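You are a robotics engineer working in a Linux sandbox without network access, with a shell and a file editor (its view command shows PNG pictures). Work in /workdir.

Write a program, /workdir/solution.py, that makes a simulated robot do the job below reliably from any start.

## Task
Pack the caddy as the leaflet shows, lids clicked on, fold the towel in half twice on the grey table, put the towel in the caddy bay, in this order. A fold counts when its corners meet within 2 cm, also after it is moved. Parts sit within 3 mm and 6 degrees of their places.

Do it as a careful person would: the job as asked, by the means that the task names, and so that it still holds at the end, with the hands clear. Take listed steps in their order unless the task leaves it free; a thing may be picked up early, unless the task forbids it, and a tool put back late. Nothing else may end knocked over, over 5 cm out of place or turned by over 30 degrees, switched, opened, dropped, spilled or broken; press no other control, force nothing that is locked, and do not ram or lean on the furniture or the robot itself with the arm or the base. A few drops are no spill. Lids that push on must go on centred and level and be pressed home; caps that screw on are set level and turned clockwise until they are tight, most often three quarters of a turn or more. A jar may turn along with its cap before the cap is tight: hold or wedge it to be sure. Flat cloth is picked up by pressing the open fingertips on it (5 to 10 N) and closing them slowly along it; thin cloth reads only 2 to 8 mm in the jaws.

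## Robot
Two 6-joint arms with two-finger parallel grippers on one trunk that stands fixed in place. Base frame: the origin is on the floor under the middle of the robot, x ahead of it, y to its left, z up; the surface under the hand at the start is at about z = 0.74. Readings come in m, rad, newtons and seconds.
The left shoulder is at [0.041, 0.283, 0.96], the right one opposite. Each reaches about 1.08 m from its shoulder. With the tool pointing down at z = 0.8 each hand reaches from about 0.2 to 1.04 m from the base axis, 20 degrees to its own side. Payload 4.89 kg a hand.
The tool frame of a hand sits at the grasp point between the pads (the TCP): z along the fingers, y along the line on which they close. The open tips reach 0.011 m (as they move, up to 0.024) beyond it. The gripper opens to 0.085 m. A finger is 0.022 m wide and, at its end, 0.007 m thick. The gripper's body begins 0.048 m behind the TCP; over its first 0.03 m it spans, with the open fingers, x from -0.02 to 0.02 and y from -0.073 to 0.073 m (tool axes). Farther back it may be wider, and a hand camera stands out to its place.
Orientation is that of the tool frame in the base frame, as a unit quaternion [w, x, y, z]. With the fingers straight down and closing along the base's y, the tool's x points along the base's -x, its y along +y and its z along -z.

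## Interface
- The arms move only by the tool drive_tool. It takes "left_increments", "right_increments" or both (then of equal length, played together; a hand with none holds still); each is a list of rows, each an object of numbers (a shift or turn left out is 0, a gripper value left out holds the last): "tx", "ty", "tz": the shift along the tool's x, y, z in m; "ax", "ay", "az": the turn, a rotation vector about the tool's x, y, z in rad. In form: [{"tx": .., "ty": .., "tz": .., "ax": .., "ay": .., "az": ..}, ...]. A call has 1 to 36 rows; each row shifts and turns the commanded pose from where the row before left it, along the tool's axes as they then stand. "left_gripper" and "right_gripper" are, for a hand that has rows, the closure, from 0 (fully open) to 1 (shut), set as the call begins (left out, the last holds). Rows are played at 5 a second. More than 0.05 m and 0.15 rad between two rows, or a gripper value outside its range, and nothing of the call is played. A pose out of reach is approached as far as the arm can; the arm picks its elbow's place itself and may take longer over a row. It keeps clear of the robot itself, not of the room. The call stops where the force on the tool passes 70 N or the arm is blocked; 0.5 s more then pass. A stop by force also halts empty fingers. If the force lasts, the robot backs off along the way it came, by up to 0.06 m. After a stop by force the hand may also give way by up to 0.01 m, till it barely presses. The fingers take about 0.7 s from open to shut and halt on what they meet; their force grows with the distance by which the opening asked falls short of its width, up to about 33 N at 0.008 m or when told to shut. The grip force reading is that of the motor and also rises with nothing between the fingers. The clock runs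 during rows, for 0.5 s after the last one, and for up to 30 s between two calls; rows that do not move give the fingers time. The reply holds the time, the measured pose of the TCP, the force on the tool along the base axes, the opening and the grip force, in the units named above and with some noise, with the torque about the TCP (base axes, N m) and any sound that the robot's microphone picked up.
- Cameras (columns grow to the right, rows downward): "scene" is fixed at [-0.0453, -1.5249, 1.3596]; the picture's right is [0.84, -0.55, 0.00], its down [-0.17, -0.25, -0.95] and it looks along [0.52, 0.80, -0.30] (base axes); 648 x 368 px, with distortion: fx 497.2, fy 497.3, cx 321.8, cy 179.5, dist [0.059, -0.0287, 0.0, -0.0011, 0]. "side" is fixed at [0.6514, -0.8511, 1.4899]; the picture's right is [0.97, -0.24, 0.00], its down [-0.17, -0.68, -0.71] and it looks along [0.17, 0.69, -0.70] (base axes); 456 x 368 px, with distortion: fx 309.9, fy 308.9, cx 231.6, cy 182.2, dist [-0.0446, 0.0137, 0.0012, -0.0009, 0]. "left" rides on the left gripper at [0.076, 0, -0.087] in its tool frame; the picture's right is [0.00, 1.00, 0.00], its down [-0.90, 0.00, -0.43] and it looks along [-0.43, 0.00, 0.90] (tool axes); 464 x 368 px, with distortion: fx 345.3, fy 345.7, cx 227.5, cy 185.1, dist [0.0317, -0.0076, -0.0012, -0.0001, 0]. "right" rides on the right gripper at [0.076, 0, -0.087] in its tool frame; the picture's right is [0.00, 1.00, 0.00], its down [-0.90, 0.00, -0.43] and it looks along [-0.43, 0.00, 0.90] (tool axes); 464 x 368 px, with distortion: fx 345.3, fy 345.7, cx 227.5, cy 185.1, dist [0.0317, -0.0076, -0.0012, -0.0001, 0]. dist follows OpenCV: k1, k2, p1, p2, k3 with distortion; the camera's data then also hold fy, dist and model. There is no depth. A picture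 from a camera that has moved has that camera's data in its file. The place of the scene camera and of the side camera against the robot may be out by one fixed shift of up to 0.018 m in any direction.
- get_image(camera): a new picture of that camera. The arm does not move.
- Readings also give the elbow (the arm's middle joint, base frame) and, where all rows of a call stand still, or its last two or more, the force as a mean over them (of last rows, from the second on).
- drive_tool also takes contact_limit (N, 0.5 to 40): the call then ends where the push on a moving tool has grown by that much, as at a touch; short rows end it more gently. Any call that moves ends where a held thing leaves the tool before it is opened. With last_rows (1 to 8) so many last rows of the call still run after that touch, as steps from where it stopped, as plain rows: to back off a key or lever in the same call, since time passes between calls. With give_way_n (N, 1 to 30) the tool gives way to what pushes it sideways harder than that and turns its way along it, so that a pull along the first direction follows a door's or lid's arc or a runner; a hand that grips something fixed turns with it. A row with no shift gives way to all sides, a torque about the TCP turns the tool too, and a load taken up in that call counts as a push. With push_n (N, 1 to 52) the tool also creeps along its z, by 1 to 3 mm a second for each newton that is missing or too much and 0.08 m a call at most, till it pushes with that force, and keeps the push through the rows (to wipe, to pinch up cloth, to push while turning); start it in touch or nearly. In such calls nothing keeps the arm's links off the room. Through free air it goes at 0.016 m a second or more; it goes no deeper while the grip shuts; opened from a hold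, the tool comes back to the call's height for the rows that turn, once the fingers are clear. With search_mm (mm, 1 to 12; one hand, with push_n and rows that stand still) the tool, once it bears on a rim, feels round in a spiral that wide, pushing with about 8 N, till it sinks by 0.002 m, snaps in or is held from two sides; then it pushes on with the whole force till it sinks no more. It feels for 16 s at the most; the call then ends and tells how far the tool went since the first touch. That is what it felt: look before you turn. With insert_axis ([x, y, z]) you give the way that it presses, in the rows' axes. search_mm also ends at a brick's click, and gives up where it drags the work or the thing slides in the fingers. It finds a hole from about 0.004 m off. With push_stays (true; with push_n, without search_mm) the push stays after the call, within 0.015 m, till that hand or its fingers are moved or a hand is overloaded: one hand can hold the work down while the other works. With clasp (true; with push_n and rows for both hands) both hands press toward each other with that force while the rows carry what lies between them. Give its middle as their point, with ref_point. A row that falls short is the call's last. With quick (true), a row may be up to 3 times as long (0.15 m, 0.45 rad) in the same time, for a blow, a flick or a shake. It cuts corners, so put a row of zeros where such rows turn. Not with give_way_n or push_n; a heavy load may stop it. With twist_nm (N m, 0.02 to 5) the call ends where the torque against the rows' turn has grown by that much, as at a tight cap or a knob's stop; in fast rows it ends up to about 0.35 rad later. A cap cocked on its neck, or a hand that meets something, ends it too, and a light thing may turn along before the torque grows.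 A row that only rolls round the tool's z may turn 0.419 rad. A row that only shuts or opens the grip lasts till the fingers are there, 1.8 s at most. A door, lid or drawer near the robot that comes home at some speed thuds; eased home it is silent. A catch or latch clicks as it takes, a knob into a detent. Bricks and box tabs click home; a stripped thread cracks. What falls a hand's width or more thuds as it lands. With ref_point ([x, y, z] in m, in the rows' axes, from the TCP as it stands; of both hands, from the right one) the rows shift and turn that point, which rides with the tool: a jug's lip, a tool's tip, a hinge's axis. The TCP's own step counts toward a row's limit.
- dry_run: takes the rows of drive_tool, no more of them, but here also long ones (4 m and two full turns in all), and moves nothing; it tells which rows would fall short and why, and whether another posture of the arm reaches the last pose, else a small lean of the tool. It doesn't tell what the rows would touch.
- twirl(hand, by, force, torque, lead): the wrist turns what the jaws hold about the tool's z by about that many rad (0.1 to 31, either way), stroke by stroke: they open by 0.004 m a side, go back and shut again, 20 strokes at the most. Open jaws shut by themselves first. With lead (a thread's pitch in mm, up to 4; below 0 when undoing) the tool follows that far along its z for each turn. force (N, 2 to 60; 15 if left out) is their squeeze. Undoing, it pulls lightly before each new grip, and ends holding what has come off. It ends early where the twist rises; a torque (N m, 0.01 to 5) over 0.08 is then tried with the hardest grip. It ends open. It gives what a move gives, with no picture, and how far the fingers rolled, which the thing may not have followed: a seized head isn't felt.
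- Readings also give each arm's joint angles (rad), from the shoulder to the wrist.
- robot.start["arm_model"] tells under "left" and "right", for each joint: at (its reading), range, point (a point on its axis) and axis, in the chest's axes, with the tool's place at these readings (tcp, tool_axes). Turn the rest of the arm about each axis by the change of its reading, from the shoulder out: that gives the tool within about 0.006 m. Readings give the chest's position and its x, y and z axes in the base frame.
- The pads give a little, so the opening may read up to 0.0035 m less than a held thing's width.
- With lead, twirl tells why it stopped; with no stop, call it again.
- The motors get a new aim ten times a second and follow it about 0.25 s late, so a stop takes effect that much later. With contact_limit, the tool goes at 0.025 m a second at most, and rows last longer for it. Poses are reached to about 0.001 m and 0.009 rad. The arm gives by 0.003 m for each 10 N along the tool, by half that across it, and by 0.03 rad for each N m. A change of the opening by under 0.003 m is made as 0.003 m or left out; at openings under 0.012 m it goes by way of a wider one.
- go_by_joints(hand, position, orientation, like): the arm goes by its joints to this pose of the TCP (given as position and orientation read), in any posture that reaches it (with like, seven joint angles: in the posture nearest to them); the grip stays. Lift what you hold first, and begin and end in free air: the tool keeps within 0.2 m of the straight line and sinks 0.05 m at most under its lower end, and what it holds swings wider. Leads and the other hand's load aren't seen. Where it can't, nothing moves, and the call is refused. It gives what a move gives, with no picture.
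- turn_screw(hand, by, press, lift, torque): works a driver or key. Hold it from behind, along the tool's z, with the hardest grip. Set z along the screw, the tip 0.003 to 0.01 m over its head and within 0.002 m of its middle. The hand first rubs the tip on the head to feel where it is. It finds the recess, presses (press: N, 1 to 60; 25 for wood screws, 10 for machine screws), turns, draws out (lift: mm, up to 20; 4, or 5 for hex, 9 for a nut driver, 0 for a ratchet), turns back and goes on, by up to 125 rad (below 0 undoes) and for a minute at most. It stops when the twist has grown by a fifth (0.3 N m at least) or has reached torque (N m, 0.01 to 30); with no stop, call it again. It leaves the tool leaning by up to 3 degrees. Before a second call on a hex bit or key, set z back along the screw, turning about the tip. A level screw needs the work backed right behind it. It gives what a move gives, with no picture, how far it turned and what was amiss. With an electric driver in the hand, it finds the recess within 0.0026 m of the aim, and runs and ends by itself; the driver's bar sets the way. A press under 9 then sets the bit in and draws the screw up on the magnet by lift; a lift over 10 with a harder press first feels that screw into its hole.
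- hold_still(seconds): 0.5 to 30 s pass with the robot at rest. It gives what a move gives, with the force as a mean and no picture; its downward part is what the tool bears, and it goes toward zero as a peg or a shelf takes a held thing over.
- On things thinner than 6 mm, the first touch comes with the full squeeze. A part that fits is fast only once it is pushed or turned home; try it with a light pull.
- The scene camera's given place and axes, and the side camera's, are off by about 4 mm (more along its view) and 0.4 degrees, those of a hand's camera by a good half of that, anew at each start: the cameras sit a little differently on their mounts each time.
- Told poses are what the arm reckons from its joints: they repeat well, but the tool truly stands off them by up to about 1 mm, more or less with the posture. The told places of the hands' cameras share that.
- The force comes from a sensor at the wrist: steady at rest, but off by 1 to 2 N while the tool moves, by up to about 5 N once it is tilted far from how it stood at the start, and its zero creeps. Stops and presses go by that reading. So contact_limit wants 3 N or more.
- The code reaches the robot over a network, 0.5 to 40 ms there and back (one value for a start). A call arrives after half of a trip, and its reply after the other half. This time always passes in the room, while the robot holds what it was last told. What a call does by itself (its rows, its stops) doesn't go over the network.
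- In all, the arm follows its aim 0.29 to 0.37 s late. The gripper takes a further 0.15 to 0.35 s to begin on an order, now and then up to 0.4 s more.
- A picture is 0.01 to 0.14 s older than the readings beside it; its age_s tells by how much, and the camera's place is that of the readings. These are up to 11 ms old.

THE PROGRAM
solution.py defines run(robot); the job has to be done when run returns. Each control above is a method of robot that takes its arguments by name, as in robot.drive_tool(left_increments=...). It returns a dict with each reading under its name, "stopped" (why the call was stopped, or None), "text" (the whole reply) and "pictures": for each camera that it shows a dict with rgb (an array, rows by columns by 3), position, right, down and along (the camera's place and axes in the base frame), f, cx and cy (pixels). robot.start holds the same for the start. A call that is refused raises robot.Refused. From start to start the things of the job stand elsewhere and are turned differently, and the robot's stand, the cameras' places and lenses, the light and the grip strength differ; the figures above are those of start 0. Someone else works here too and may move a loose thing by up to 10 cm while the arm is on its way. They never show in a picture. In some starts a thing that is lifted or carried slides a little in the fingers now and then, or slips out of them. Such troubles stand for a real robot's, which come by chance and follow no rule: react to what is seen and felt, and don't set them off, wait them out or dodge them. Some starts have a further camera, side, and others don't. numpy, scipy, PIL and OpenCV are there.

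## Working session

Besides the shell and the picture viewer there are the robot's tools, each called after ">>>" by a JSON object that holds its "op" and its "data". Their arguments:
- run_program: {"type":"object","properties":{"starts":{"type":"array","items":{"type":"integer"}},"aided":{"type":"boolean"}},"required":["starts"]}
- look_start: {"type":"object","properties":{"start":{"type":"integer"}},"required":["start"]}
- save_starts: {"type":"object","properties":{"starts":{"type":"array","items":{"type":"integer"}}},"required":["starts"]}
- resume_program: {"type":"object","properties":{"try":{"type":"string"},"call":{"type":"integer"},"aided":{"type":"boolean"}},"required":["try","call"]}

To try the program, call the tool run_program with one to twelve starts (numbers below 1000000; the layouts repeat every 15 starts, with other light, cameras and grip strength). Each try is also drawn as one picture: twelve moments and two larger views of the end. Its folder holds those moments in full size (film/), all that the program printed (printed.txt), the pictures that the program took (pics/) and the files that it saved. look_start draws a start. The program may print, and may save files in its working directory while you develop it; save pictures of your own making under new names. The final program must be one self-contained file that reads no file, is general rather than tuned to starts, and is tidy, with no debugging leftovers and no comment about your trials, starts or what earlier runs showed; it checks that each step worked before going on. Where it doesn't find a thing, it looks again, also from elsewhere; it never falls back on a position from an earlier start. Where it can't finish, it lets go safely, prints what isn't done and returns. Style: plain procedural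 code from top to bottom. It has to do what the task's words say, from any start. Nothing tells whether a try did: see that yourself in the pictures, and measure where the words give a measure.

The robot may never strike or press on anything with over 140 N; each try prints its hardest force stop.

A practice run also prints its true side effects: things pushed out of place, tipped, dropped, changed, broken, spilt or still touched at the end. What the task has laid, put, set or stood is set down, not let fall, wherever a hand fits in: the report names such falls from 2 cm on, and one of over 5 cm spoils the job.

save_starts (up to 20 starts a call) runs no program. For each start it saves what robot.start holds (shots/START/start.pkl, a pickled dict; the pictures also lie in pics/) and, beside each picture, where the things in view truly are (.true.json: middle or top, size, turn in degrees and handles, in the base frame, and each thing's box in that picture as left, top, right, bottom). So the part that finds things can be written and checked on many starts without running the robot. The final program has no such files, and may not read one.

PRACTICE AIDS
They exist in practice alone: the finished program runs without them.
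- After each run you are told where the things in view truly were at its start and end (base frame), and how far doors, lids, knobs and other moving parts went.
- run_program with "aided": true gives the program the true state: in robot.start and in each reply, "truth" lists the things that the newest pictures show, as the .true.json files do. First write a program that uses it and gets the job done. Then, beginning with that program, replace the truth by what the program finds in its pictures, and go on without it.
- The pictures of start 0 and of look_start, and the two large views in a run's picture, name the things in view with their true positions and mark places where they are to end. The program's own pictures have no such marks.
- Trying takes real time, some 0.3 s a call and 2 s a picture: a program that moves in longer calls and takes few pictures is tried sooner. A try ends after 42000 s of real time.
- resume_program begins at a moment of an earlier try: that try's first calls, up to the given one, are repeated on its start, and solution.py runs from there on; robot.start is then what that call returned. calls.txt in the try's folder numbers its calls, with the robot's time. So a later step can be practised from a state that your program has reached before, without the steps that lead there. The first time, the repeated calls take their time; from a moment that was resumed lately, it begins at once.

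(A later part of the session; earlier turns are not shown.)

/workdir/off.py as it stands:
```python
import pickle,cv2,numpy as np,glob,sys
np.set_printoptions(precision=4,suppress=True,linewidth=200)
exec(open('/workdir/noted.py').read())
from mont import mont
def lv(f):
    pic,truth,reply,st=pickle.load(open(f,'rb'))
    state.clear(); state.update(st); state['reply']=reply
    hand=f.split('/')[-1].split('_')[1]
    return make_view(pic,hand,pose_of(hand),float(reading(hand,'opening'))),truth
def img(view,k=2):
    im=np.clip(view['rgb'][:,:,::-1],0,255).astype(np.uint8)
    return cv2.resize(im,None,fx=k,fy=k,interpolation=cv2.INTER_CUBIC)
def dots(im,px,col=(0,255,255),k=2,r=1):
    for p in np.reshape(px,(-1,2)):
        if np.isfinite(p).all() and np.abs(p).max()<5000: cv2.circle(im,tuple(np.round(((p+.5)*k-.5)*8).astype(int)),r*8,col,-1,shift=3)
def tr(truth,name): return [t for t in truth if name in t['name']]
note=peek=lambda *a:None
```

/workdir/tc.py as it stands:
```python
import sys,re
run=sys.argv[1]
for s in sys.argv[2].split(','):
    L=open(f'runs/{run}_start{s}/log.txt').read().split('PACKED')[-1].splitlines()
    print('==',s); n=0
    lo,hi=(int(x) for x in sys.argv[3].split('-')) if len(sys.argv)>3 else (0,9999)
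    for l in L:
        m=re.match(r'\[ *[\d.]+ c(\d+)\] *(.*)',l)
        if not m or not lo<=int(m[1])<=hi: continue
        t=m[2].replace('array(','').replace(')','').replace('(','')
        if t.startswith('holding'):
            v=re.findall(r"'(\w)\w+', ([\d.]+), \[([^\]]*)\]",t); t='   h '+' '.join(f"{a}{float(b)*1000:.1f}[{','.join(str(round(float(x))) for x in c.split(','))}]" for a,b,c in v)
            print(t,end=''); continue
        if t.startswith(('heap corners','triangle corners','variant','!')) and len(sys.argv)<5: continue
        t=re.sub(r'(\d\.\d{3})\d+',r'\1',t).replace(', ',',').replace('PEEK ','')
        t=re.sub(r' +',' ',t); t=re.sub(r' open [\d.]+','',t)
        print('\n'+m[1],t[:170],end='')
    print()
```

```bash
cd /workdir; cat t_m.py; ls runs/024_start113/ | awk -F_ '$1>=445' | tr '\n' ' '
```

```text
exec(open('off.py').read())
# usage: t_m.py out cols run_start:call,call,...   (pkl or png)
ims=[]
for a in sys.argv[3:]:
    d,r=a.split(':')
    for c in r.split(','):
        lo,hi=(map(int,c.split('-')) if '-' in c else (int(c),int(c)))
        for f in sorted(glob.glob('runs/%s/[0-9]*'%d.replace('_','_start'))):
            n=f.split('/')[-1]
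            if not lo<=int(n.split('_')[0])<=hi or ('scene' in n and lo!=hi): continue
            im=img(lv(f)[0],1)[::-1,::-1] if f.endswith('pkl') else cv2.imread(f)
            im=cv2.resize(np.ascontiguousarray(im),(464,368)); cv2.putText(im,d+' '+n[:-4],(2,360),0,.5,(0,255,255),1); ims.append(im)
k=int(sys.argv[2]); ims+=[ims[0]*0]*(-len(ims)%k)
cv2.imwrite('v/%s.png'%sys.argv[1],np.vstack([np.hstack(ims[i:i+k]) for i in range(0,len(ims),k)]))
445_scene_hang2.png 447_scene_draped.png 451_left_survey.pkl 453_right_survey.pkl 454_right_hem.png 462_right_survey.pkl 463_right_hem.png 465_scene_under.png 470_left_clasped.png 471_right_clasped.png 472_scene_clasped.png 475_scene_hang2.png 477_scene_draped.png 479_left_first_fold.pkl 480_right_first_fold.pkl 481_scene_back.png 484_scene_hang2.png 486_scene_draped.png 488_left_first_fold.pkl 489_right_first_fold.pkl 490_scene_back.png 492_scene_over.png 494_scene_opened.png 497_right_survey.pkl 498_right_fold1.png 500_right_towel_on_table.pkl 501_left_towel_on_table.pkl 503_left_survey.pkl 504_left_survey.png 506_left_edge_near.pkl 515_right_pinched.png 520_right_trail.pkl 521_scene_trailed.png 526_left_edge_near.pkl 535_right_pinched.png 540_right_trail.pkl 541_scene_trailed.png 543_right_edge_near.pkl 551_scene_pinched.png 554_scene_hang2.png 556_scene_draped.png 561_right_lay_triangle.pkl 563_right_edge_near.pkl 571_scene_pinched.png 574_scene_hang2.png 576_scene_draped.png 580_left_survey.pkl 582_right_towel_on_table.pkl 583_left_towel_on_table.pkl 585_left_survey.pkl 586_left_survey.png 588_left_edge_near.pkl 596_right_pinched.png 599_right_towel_on_table.pkl 600_left_towel_on_table.pkl 602_left_survey.pkl 603_left_survey.png 605_left_edge_near.pkl 614_right_pinched.png 617_right_towel_on_table.pkl 618_left_towel_on_table.pkl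 620_left_survey.pkl 621_left_survey.png 623_left_edge_near.pkl 632_right_pinched.png 637_right_trail.pkl 638_scene_trailed.png 643_left_edge_near.pkl 652_right_pinched.png 657_right_trail.pkl 658_scene_trailed.png 660_right_edge_near.pkl 668_scene_pinched.png 671_scene_hang2.png 673_scene_draped.png 678_right_lay_triangle.pkl 680_right_edge_near.pkl 688_scene_pinched.png 697_right_towel_on_table.pkl 698_left_towel_on_table.pkl 700_left_survey.pkl 701_left_survey.png 703_left_edge_near.pkl 712_right_pinched.png 717_right_trail.pkl 718_scene_trailed.png 723_left_edge_near.pkl 732_right_pinched.png 737_right_trail.pkl 738_scene_trailed.png 743_left_edge_near.pkl 751_right_pinched.png 756_right_trail.pkl 757_scene_trailed.png 759_right_edge_near.pkl 768_scene_pinched.png 771_scene_hang2.png 773_scene_draped.png 778_right_lay_triangle.pkl 780_right_edge_near.pkl 788_scene_pinched.png 791_scene_hang2.png 793_scene_draped.png 797_left_survey.pkl 799_right_towel_on_table.pkl 800_left_towel_on_table.pkl 802_left_survey.pkl 803_left_survey.png 805_left_edge_near.pkl 814_right_pinched.png 819_right_trail.pkl 820_scene_trailed.png 822_right_edge_near.pkl 830_scene_pinched.png 833_scene_hang2.png 835_scene_draped.png 840_right_lay_triangle.pkl 842_right_edge_near.pkl 850_scene_pinched.png 853_scene_hang2.png 855_scene_draped.png 859_left_survey.pkl 861_right_towel_on_table.pkl 862_left_towel_on_table.pkl 864_left_survey.pkl 865_left_survey.png 867_left_edge_near.pkl 875_right_pinched.png 880_right_trail.pkl 881_scene_trailed.png 883_right_edge_near.pkl 892_scene_pinched.png 895_scene_hang2.png 897_scene_draped.png 902_right_lay_triangle.pkl 904_right_edge_near.pkl calls.txt film film.png log.txt pics printed.txt solution.py 
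```

```bash
cd /workdir; python3 tc.py 024 115 674-790 | cut -c1-200; python3 tc.py 024 112 | cut -c1-200 | head -100
```

```text
== 115

674 close look [ 3.646 -0.757]
677 pressed 0.003 [-0.6 -0.9 1.8]
682 pinched [[845,-104,6],[694,11,3],[850,341,47],[670,231,10]] d [190,447,378,368,221,214] top 47 tips [[855,330,20],[673,232,2]]   h r4.0[-2,0,6] l2.9[1,0,-2]   h r4.0[0,0,-1] l2.9[1,0,-2]   h r4.0[
685 hang2 [[475,-89,-97],[472,184,-85],[511,140,314],[515,-68,299]] d [273,472,399,403,461,209] top 314 tips [[514,146,286],[516,-68,288]]   h r4.0[-1,0,0] l2.9[1,0,-1]
687 draped [[579,-89,-8],[584,187,0],[942,142,39],[960,-72,25]] d [276,433,383,363,457,215] top 39 tips [[946,147,10],[963,-71,14]]
691 near corners [0.584 0.188] [ 0.577 -0.085] 0.273 area 0.996
693 hem corners {'left': [0.578 ,0.185],'right': [ 0.57 ,-0.092]}
694 hem [[579,-89,-8],[583,187,0],[993,173,4],[989,-92,3]] d [276,490,410,410,493,265] top 7 tips []
699 hem corners {'left': [0.571,0.185],'right': [ 0.57 ,-0.092]}
700 hem [[580,-90,-8],[575,185,-3],[991,177,3],[989,-92,3]] d [275,490,409,416,498,269] top 7 tips []
702 under [[580,-90,-8],[575,185,-3],[991,177,3],[989,-92,3]] d [275,490,409,416,498,269] top 7 tips []
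709 clasped [[581,-85,21],[583,178,31],[991,177,3],[989,-92,3]] d [263,487,408,409,488,269] top 31 tips [[603,151,23],[601,-58,23]]   h r2.9[-2,-1,2] l3.3[0,2,0]   h r2.9[0,0,-1] l2.9[2,1,-2]   h r2.9
712 hang2 [[510,-92,299],[517,169,301],[502,179,-118],[500,-94,-116]] d [261,497,415,419,493,273] top 301 tips [[517,142,280],[517,-64,281]]   h r2.9[-1,0,0] l2.9[0,0,-1]
714 draped [[954,-95,46],[961,171,54],[579,183,0],[578,-91,1]] d [266,469,379,386,467,274] top 54 tips [[963,143,34],[963,-65,32]]   h r2.9[-1,0,1] l2.9[0,1,0]
717 lower corners [[0.577,0.182],[0.576,-0.094]]
718 back [[595,-92,65],[597,168,71],[579,183,0],[578,-91,0]] d [260,283,67,75,269,274] top 71 tips [[610,140,54],[610,-63,54]]   h r2.9[-3,-1,3] l2.9[-1,2,1]
720 over [[589,-88,28],[593,173,37],[579,183,1],[577,-91,1]] d [261,273,30,40,267,274] top 37 tips [[613,146,28],[610,-61,29]]
722 opened [[582,-88,17],[583,170,26],[579,183,1],[577,-91,1]] d [258,271,17,28,262,274] top 30 tips []
726 fold1 [[581,-92,5],[579,175,4],[579,183,-2],[578,-92,-1]] d [267,275,7,10,267,275] top 13 tips []
726 rectangle [0.21 0.281 0.209 0.281 ] ledges [0.001 0.001] angle -0.447
729 under [[581,-92,5],[579,175,4],[579,183,-2],[578,-92,-1]] d [267,275,7,10,267,275] top 13 tips []
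735 clasped [[580,-91,5],[607,162,26],[595,175,28],[577,-90,-1]] d [255,267,7,18,255,267] top 36 tips [[611,160,23]]   h l5.9[-1,1,1]
737 opened [[580,-91,5],[598,168,31],[590,178,23],[577,-91,-1]] d [261,270,7,15,262,270] top 31 tips []
740 under [[580,-91,5],[584,175,7],[581,182,-1],[577,-91,-2]] d [266,273,8,11,266,273] top 14 tips []
746 clasped [[580,-90,5],[599,168,31],[590,178,23],[576,-88,-1]] d [260,269,7,16,259,267] top 31 tips [[610,144,23]]   h l4.4[-1,2,1]
748 close look [ 0.037 -0.846]
751 pressed 0.007 [-0.4 -0.1 1.8]
757 pinched [[580,-90,5],[599,168,31],[592,179,24],[576,-88,-1]] d [260,270,7,15,259,269] top 31 tips [[610,144,24],[765,141,5]]   h r8.8[-1,0,6] l4.4[-1,1,1]   h r7.9[-1,-1,2] l4.8[0,2,1]
760 over [[580,-90,5],[592,-70,37],[591,-87,48],[576,-88,-1]] d [40,44,7,20,45,51] top 53 tips [[604,-50,33],[766,-66,22]]
764 far let go [[580,-90,5],[592,-70,37],[589,-88,45],[577,-89,-1]] d [40,41,7,20,45,48] top 48 tips [[604,-50,33]]
766 opened [[580,-90,5],[584,-82,22],[582,-95,24],[577,-89,-1]] d [19,20,7,13,25,26] top 40 tips []
770 fold2 [[580,-90,6],[584,-81,17],[582,-94,19],[577,-89,-1]] d [15,14,8,13,21,21] top 40 tips []
770 rectangle [0.219 0.146 0.221 0.141] ledges [0.002 0.009 ] angle -2.290
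772 under [[580,-90,6],[584,-81,17],[582,-94,19],[577,-89,-1]] d [15,14,8,13,21,21] top 40 tips []
778 clasped [[591,-91,27],[585,-88,32],[588,-96,43],[587,-87,26]] d [8,17,6,14,6,19] top 43 tips [[608,-67,23]]   h r9.2[-2,-1,2]
778 low 0.040   h r9.2[0,-1,-1]   h r9.2[-1,0,-1]
781 in bay [[787,-424,50],[778,-429,58],[787,-422,68],[782,-430,54]] d [13,18,9,15,6,17] top 68 tips [[760,-414,40]]
786 end [[788,-443,14],[788,-440,21],[782,-447,27],[785,-448,10]] d [8,15,7,11,14,17] top 39 tips []
786 rectangle [0.213 0.144 0.212 0.139] ledges [0.011 0.001] angle -7.153
786 wall 8337.672
== 112

373 survey [[889,358,3],[885,196,3],[785,249,46],[656,398,3]] d [162,157,236,121,305,202] top 58 tips []
373 near corners [0.656 0.394] [0.749 0.162] 0.249 area 0.408
375 close look [ 3.428 -0.768]
378 pressed 0.003 [-1.1 0.5 2.5]
383 pinched [[889,358,3],[885,196,3],[783,251,44],[686,373,2]] d [162,156,204,123,266,161] top 58 tips [[686,370,2]]   h l5.2[-1,2,4]   h l4.8[0,1,-1]   h l4.8[0,0,0]
389 trailed [[768,137,3],[708,-36,10],[665,239,4],[821,401,41]] d [183,145,272,278,452,228] top 52 tips [[818,400,40]]
389 trail length 0.450 [ 0.712 -0.038]
391 close look [-2.208 1.041]
394 pressed 0.003 [-0.2 0.1 3.9]
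399 pinched [[768,137,3],[727,-5,9],[665,239,4],[821,401,41]] d [148,145,272,252,418,228] top 52 tips [[818,400,40],[731,-5,2]]   h r4.1[-1,0,4] l4.8[0,0,-1]   h r4.1[0,1,-1] l4.8[0,0,-1]   h r4.1[0,0
402 hang2 [[545,-1,-107],[515,-91,119],[402,209,-81],[519,311,110]] d [245,255,381,378,402,246] top 132 tips [[515,313,110],[515,-90,110]]   h r4.1[-1,0,0] l4.8[0,0,0]
404 draped [[654,-4,3],[854,-89,20],[635,199,3],[859,312,12]] d [218,204,377,362,401,251] top 33 tips [[855,313,12],[855,-88,12]]   h l4.8[0,-1,0]
409 beneath False 0.235
411 close look [2.471 0.255]
414 pressed 0.004 [-0.5 -0.5 2.8]
419 pinched [[653,8,3],[857,-103,3],[683,198,4],[858,314,19]] d [232,192,369,348,417,210] top 40 tips [[854,313,20],[684,197,3]]   h r4.1[-2,2,5] l4.8[0,0,0]   h r2.0[0,0,0] l4.8[0,0,0]   h r2.0[1,0,0
422 hang2 [[514,204,-97],[491,-68,-129],[515,-87,289],[514,131,288]] d [275,483,392,419,463,218] top 300 tips [[514,128,287],[515,-88,287]]   h r2.0[-2,0,0] l4.8[0,1,0]
424 draped [[577,190,-12],[576,-86,-32],[961,-88,13],[946,128,12]] d [277,475,375,388,430,217] top 23 tips [[946,126,11],[961,-89,12]]
428 near corners [0.572 0.181] [ 0.575 -0.082] 0.263 area 0.933
430 hem corners {'left': [0.564 ,0.185],'right': [ 0.561,-0.091 ]}
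431 hem [[575,189,-11],[577,-86,-34],[965,-101,5],[975,154,14]] d [276,486,402,390,467,255] top 14 tips []
433 under [[576,189,-11],[591,-86,-36],[965,-101,5],[975,154,14]] d [277,485,401,377,456,255] top 14 tips []
440 clasped [[574,183,27],[596,-76,3],[965,-101,5],[975,154,14]] d [261,484,402,370,443,255] top 32 tips [[597,152,24],[593,-57,24]]   h r3.6[-2,1,0] l2.8[2,3,1]   h r2.8[1,0,0] l2.8[0,0,0]   h r2.8[0
443 hang2 [[513,153,302],[502,-103,258],[520,-130,-103],[511,141,-111]] d [260,494,413,362,442,271] top 303 tips [[514,122,280],[515,-82,280]]   h r2.8[-1,0,-1] l2.8[0,1,0]
445 draped [[961,157,56],[946,-103,17],[599,-138,3],[585,135,-9]] d [263,470,382,349,433,274] top 58 tips [[964,126,35],[962,-84,34]]   h r2.8[-2,2,-1] l2.8[1,2,0]
448 lower corners [[0.576,0.143],[0.594,-0.136]]
449 back [[591,153,70],[612,-106,30],[599,-138,3],[585,135,-9]] d [263,299,81,44,246,274] top 73 tips [[609,123,54],[610,-83,54]]   h r2.8[0,0,0] l2.8[0,0,-1]   h r2.8[0,0,0] l2.8[0,0,0]
452 hang2 [[514,155,302],[503,-106,259],[508,-129,-103],[497,144,-111]] d [265,495,413,363,447,273] top 303 tips [[515,124,279],[515,-83,280]]   h r2.8[0,0,0] l2.8[0,0,-1]
454 draped [[959,153,55],[927,-105,17],[581,-117,-5],[585,156,-9]] d [263,468,379,347,431,273] top 56 tips [[962,121,33],[944,-85,34]]   h r2.8[-2,1,1] l2.8[1,2,0]
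457 lower corners [[0.574,0.160],[0.575,-0.118]]
458 back [[590,152,68],[612,-105,29],[581,-117,-5],[585,156,-9]] d [261,279,77,48,265,273] top 73 tips [[609,123,54],[610,-82,53]]   h r2.8[-2,1,0] l2.8[2,3,2]
460 over [[585,153,32],[626,-105,8],[580,-117,-5],[585,156,-9]] d [262,273,41,49,265,273] top 37 tips [[609,123,28],[617,-84,28]]
462 opened [[577,151,22],[626,-105,8],[580,-117,-5],[585,156,-9]] d [261,269,32,49,265,273] top 36 tips []
466 fold1 [[576,157,2],[626,-105,8],[580,-117,-5],[585,156,-9]] d [267,274,14,49,265,273] top 36 tips []
466 rectangle [0.209 0.281 0.207 0.279] ledges [0. 0.001] angle 0.000
469 under [[576,157,2],[626,-105,8],[580,-117,-5],[585,156,-9]] d [267,274,14,49,265,273] top 36 tips []
475 clasped [[588,153,32],[624,-103,8],[578,-114,-5],[590,154,29]] d [260,270,4,49,260,270] top 36 tips [[608,137,23]]   h l4.8[2,3,1]
477 close look [-0.166 -1.894]
480 pressed 0.006 [0.8 0.8 3. ]
486 pinched [[588,153,32],[624,-103,8],[578,-114,-5],[590,154,29]] d [260,270,4,49,260,270] top 36 tips [[608,136,23],[761,119,5]]   h r8.0[1,2,5] l4.8[2,3,1]   h r7.6[-4,-1,3] l4.8[4,3,2]
489 over [[582,-100,40],[625,-104,9],[579,-114,-5],[586,-109,41]] d [53,47,10,49,51,47] top 44 tips [[603,-87,33],[761,-85,22]]
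493 far let go [[581,-100,40],[625,-104,9],[579,-115,-5],[585,-109,41]] d [54,47,10,49,51,47] top 41 tips [[602,-87,33]]
495 opened [[576,-108,28],[625,-104,9],[579,-115,-5],[584,-118,34]] d [53,34,14,49,50,39] top 43 tips []
499 fold2 [[575,-108,24],[625,-104,9],[579,-115,-5],[583,-118,31]] d [52,30,15,49,49,36] top 42 tips []
499 rectangle [0.214 0.147 0.218 0.139] ledges [0.003 0.013] angle -1.672
501 under [[579,-121,9],[625,-104,8],[580,-115,-6],[582,-118,27]] d [49,16,18,48,49,33] top 37 tips []
507 clasped [[581,-124,41],[628,-105,8],[588,-113,26],[586,-114,46]] d [60,20,12,45,57,20] top 46 tips [[606,-89,23]]   h r7.6[-2,1,0]
507 Trying again: not all four layers of the towel reach its corner
517 survey [[781,292,12],[772,196,27],[786,243,43],[755,311,3]] d [98,58,33,52,119,85] top 49 tips []
517 near corners [0.656 0.254] [0.717 0.099] 0.166 area 0.248
519 close look [-3.320 5.167]
522 pressed 0.006 [-0.4 0.1 2.4]
528 pinched [[773,296,7],[774,194,20],[789,236,36],[745,313,3]] d [103,69,33,47,124,95] top 50 tips [[768,103,4]]   h l5.6[1,1,5]   h l4.8[0,1,-1]   h l4.8[0,0,0]
534 trailed [[761,118,3],[851,213,3],[868,321,3],[695,175,6]] d [131,229,87,109,161,226] top 62 tips [[822,399,40]]
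534 trail length 0.300 [0.735 0.112]
539 close look [-4.958 1.416]
542 pressed 0.009 [-0.4 0.3 2.9]
548 pinched [[773,124,2],[848,206,3],[868,321,3],[695,172,6]] d [111,219,92,117,157,228] top 41 tips [[755,142,8]]   h l6.4[0,1,7]   h l4.8[1,1,-1]   h l4.8[0,0,0]
554 trailed [[844,382,38],[814,157,13],[683,100,3],[757,188,3]] d [228,327,215,143,66,115] top 49 tips [[823,398,39]]
554 trail length 0.349 [0.648 0.095]
559 close look [-6.944 -0.277]
562 pressed 0.007 [-0.4 0.3 2.6]
568 pinched [[793,403,46],[815,156,11],[712,102,17],[757,188,3]] d [250,313,222,116,67,98] top 46 tips [[669,122,6]]   h l4.3[0,1,5]   h l4.3[0,1,-1]   h l4.3[0,0,0]
574 trailed [[689,53,3],[642,46,16],[863,367,13],[907,263,3]] d [49,359,303,390,343,113] top 55 tips [[820,397,39]]
574 trail length 0.391 [0.647 0.046]
579 close look [-2.958 -2.458]
582 pressed 0.009 [-0.9 0.3 3.4]
588 pinched [[687,53,2],[656,69,32],[860,357,11],[907,264,3]] d [46,350,305,354,319,105] top 37 tips [[668,74,8]]   h l6.0[0,1,4]   h l4.8[0,1,0]   h l4.8[0,0,0]
594 trailed [[840,368,31],[814,399,69],[583,117,5],[667,37,15]] d [56,360,374,370,394,116] top 69 tips [[819,399,39]]
594 trail length 0.392 [0.671 0.036]
597 Trying again: can't make out a short side of the towel
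603 survey [[752,427,6],[816,461,3],[583,117,6],[667,37,15]] d [73,353,399,415,450,116] top 37 tips []
605 close look [-2.978 1.526]
608 pressed 0.006 [-0.3 0.6 2.3]
614 pinched [[752,427,7],[814,460,3],[584,117,6],[667,37,15]] d [70,353,399,413,448,116] top 37 tips [[864,378,4]]   h l7.6[1,-1,4]   h l6.4[0,1,-1]   h l6.4[0,0,0]
620 trailed [[920,346,3],[901,359,11],[713,68,7],[783,101,3]] d [24,347,281,346,284,77] top 59 tips [[821,399,39]]
620 trail length 0.355 [0.681 0.071]
625 close look [-9.928 7.690]
628 pressed 0.006 [ 0.3 -0.1 2.1]
634 pinched [[920,345,3],[901,358,12],[732,80,8],[782,101,3]] d [25,325,280,325,283,54] top 31 tips [[702,102,3]]   h l4.3[0,2,5]   h l4.3[0,1,-1]   h l4.3[0,0,-1]
640 trailed [[723,4,3],[703,109,22],[787,391,34],[727,222,3]] d [109,393,218,294,117,182] top 60 tips [[821,400,40]]
640 trail length 0.407 [0.724 0.004]
645 close look [-3.055 0.833]
648 pressed 0.003 [0.3 0.2 2.3]
653 pinched [[737,38,3],[703,108,22],[836,467,5],[727,221,3]] d [80,440,183,383,117,269] top 39 tips [[735,40,2]]   h l3.2[1,1,5]   h l3.2[0,1,-1]   h l3.2[0,0,0]
659 trailed [[825,399,41],[797,240,3],[717,-50,9],[635,78,32]] d [166,463,373,301,231,154] top 50 tips [[821,400,41]]
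659 trail length 0.462 [ 0.719 -0.051]
661 close look [-0.208 1.541]
664 pressed 0.006 [-0.3 -1.3 3.4]
670 pinched [[824,399,41],[798,240,3],[719,-14,4],[637,77,31]] d [166,428,372,266,231,125] top 50 tips [[821,400,41],[716,-12,4]]   h r7.6[0,-2,6] l3.2[0,0,-1]   h r4.3[0,1,1] l3.2[0,0,-1]   h r4.3[0,
673 hang2 [[517,311,111],[540,140,-66],[519,-89,111],[408,11,-95]] d [247,400,380,290,187,254] top 120 tips [[515,314,111],[516,-90,109]]   h r4.3[-1,0,2] l3.2[-1,1,1]
675 draped [[858,309,12],[707,133,3],[858,-87,14],[628,11,4]] d [232,396,377,267,145,250] top 32 tips [[855,312,13],[855,-89,13]]   h l3.2[0,0,-1]
685 close look [ 3.932 -0.491]
688 pressed 0.002 [-0.1 1.2 6.2]
693 pinched [[857,320,32],[707,133,3],[868,-119,5],[663,24,4]] d [241,440,355,299,118,250] top 32 tips [[665,22,2]]   h l4.1[-2,0,7]   h l4.1[1,0,-1]   h l4.1[0,0,0]
699 trailed [[796,196,3],[767,-23,3],[708,287,3],[824,399,41]] d [221,127,208,316,428,166] top 49 tips [[821,399,39]]
699 trail length 0.435 [ 0.793 -0.036]
701 close look [2. 1.814]
```

```bash
cd /workdir; python3 t_m.py a 4 024_113:451,453,462,471,489,497 024_112:428,430,439,457,465,498
```

```text
(no output)
```

View /workdir/v/a.png

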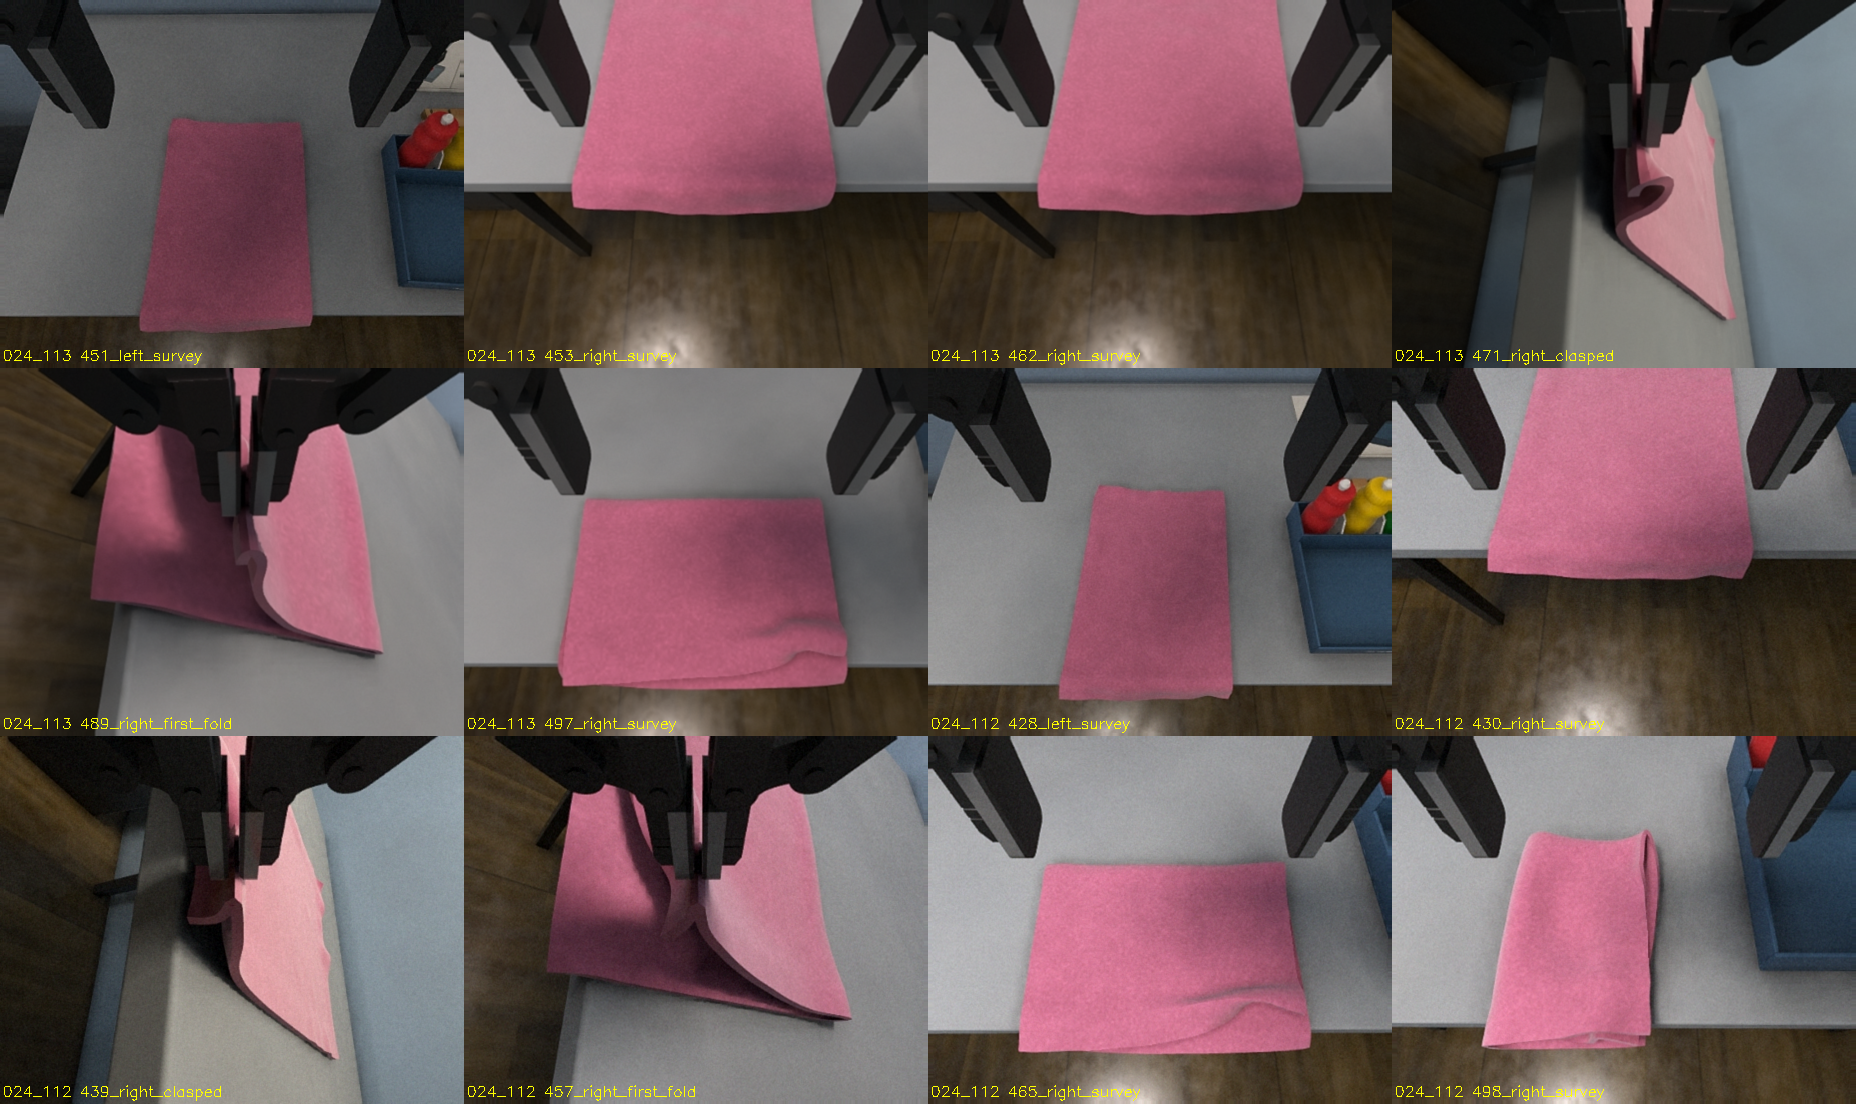

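```bash
cd /workdir; python3 t_m.py a 4 024_113:561,574,580,588,778,791,797,840,853,859 024_115:426,439,445,487,500,506,589,602,608
```

```text
(no output)
```

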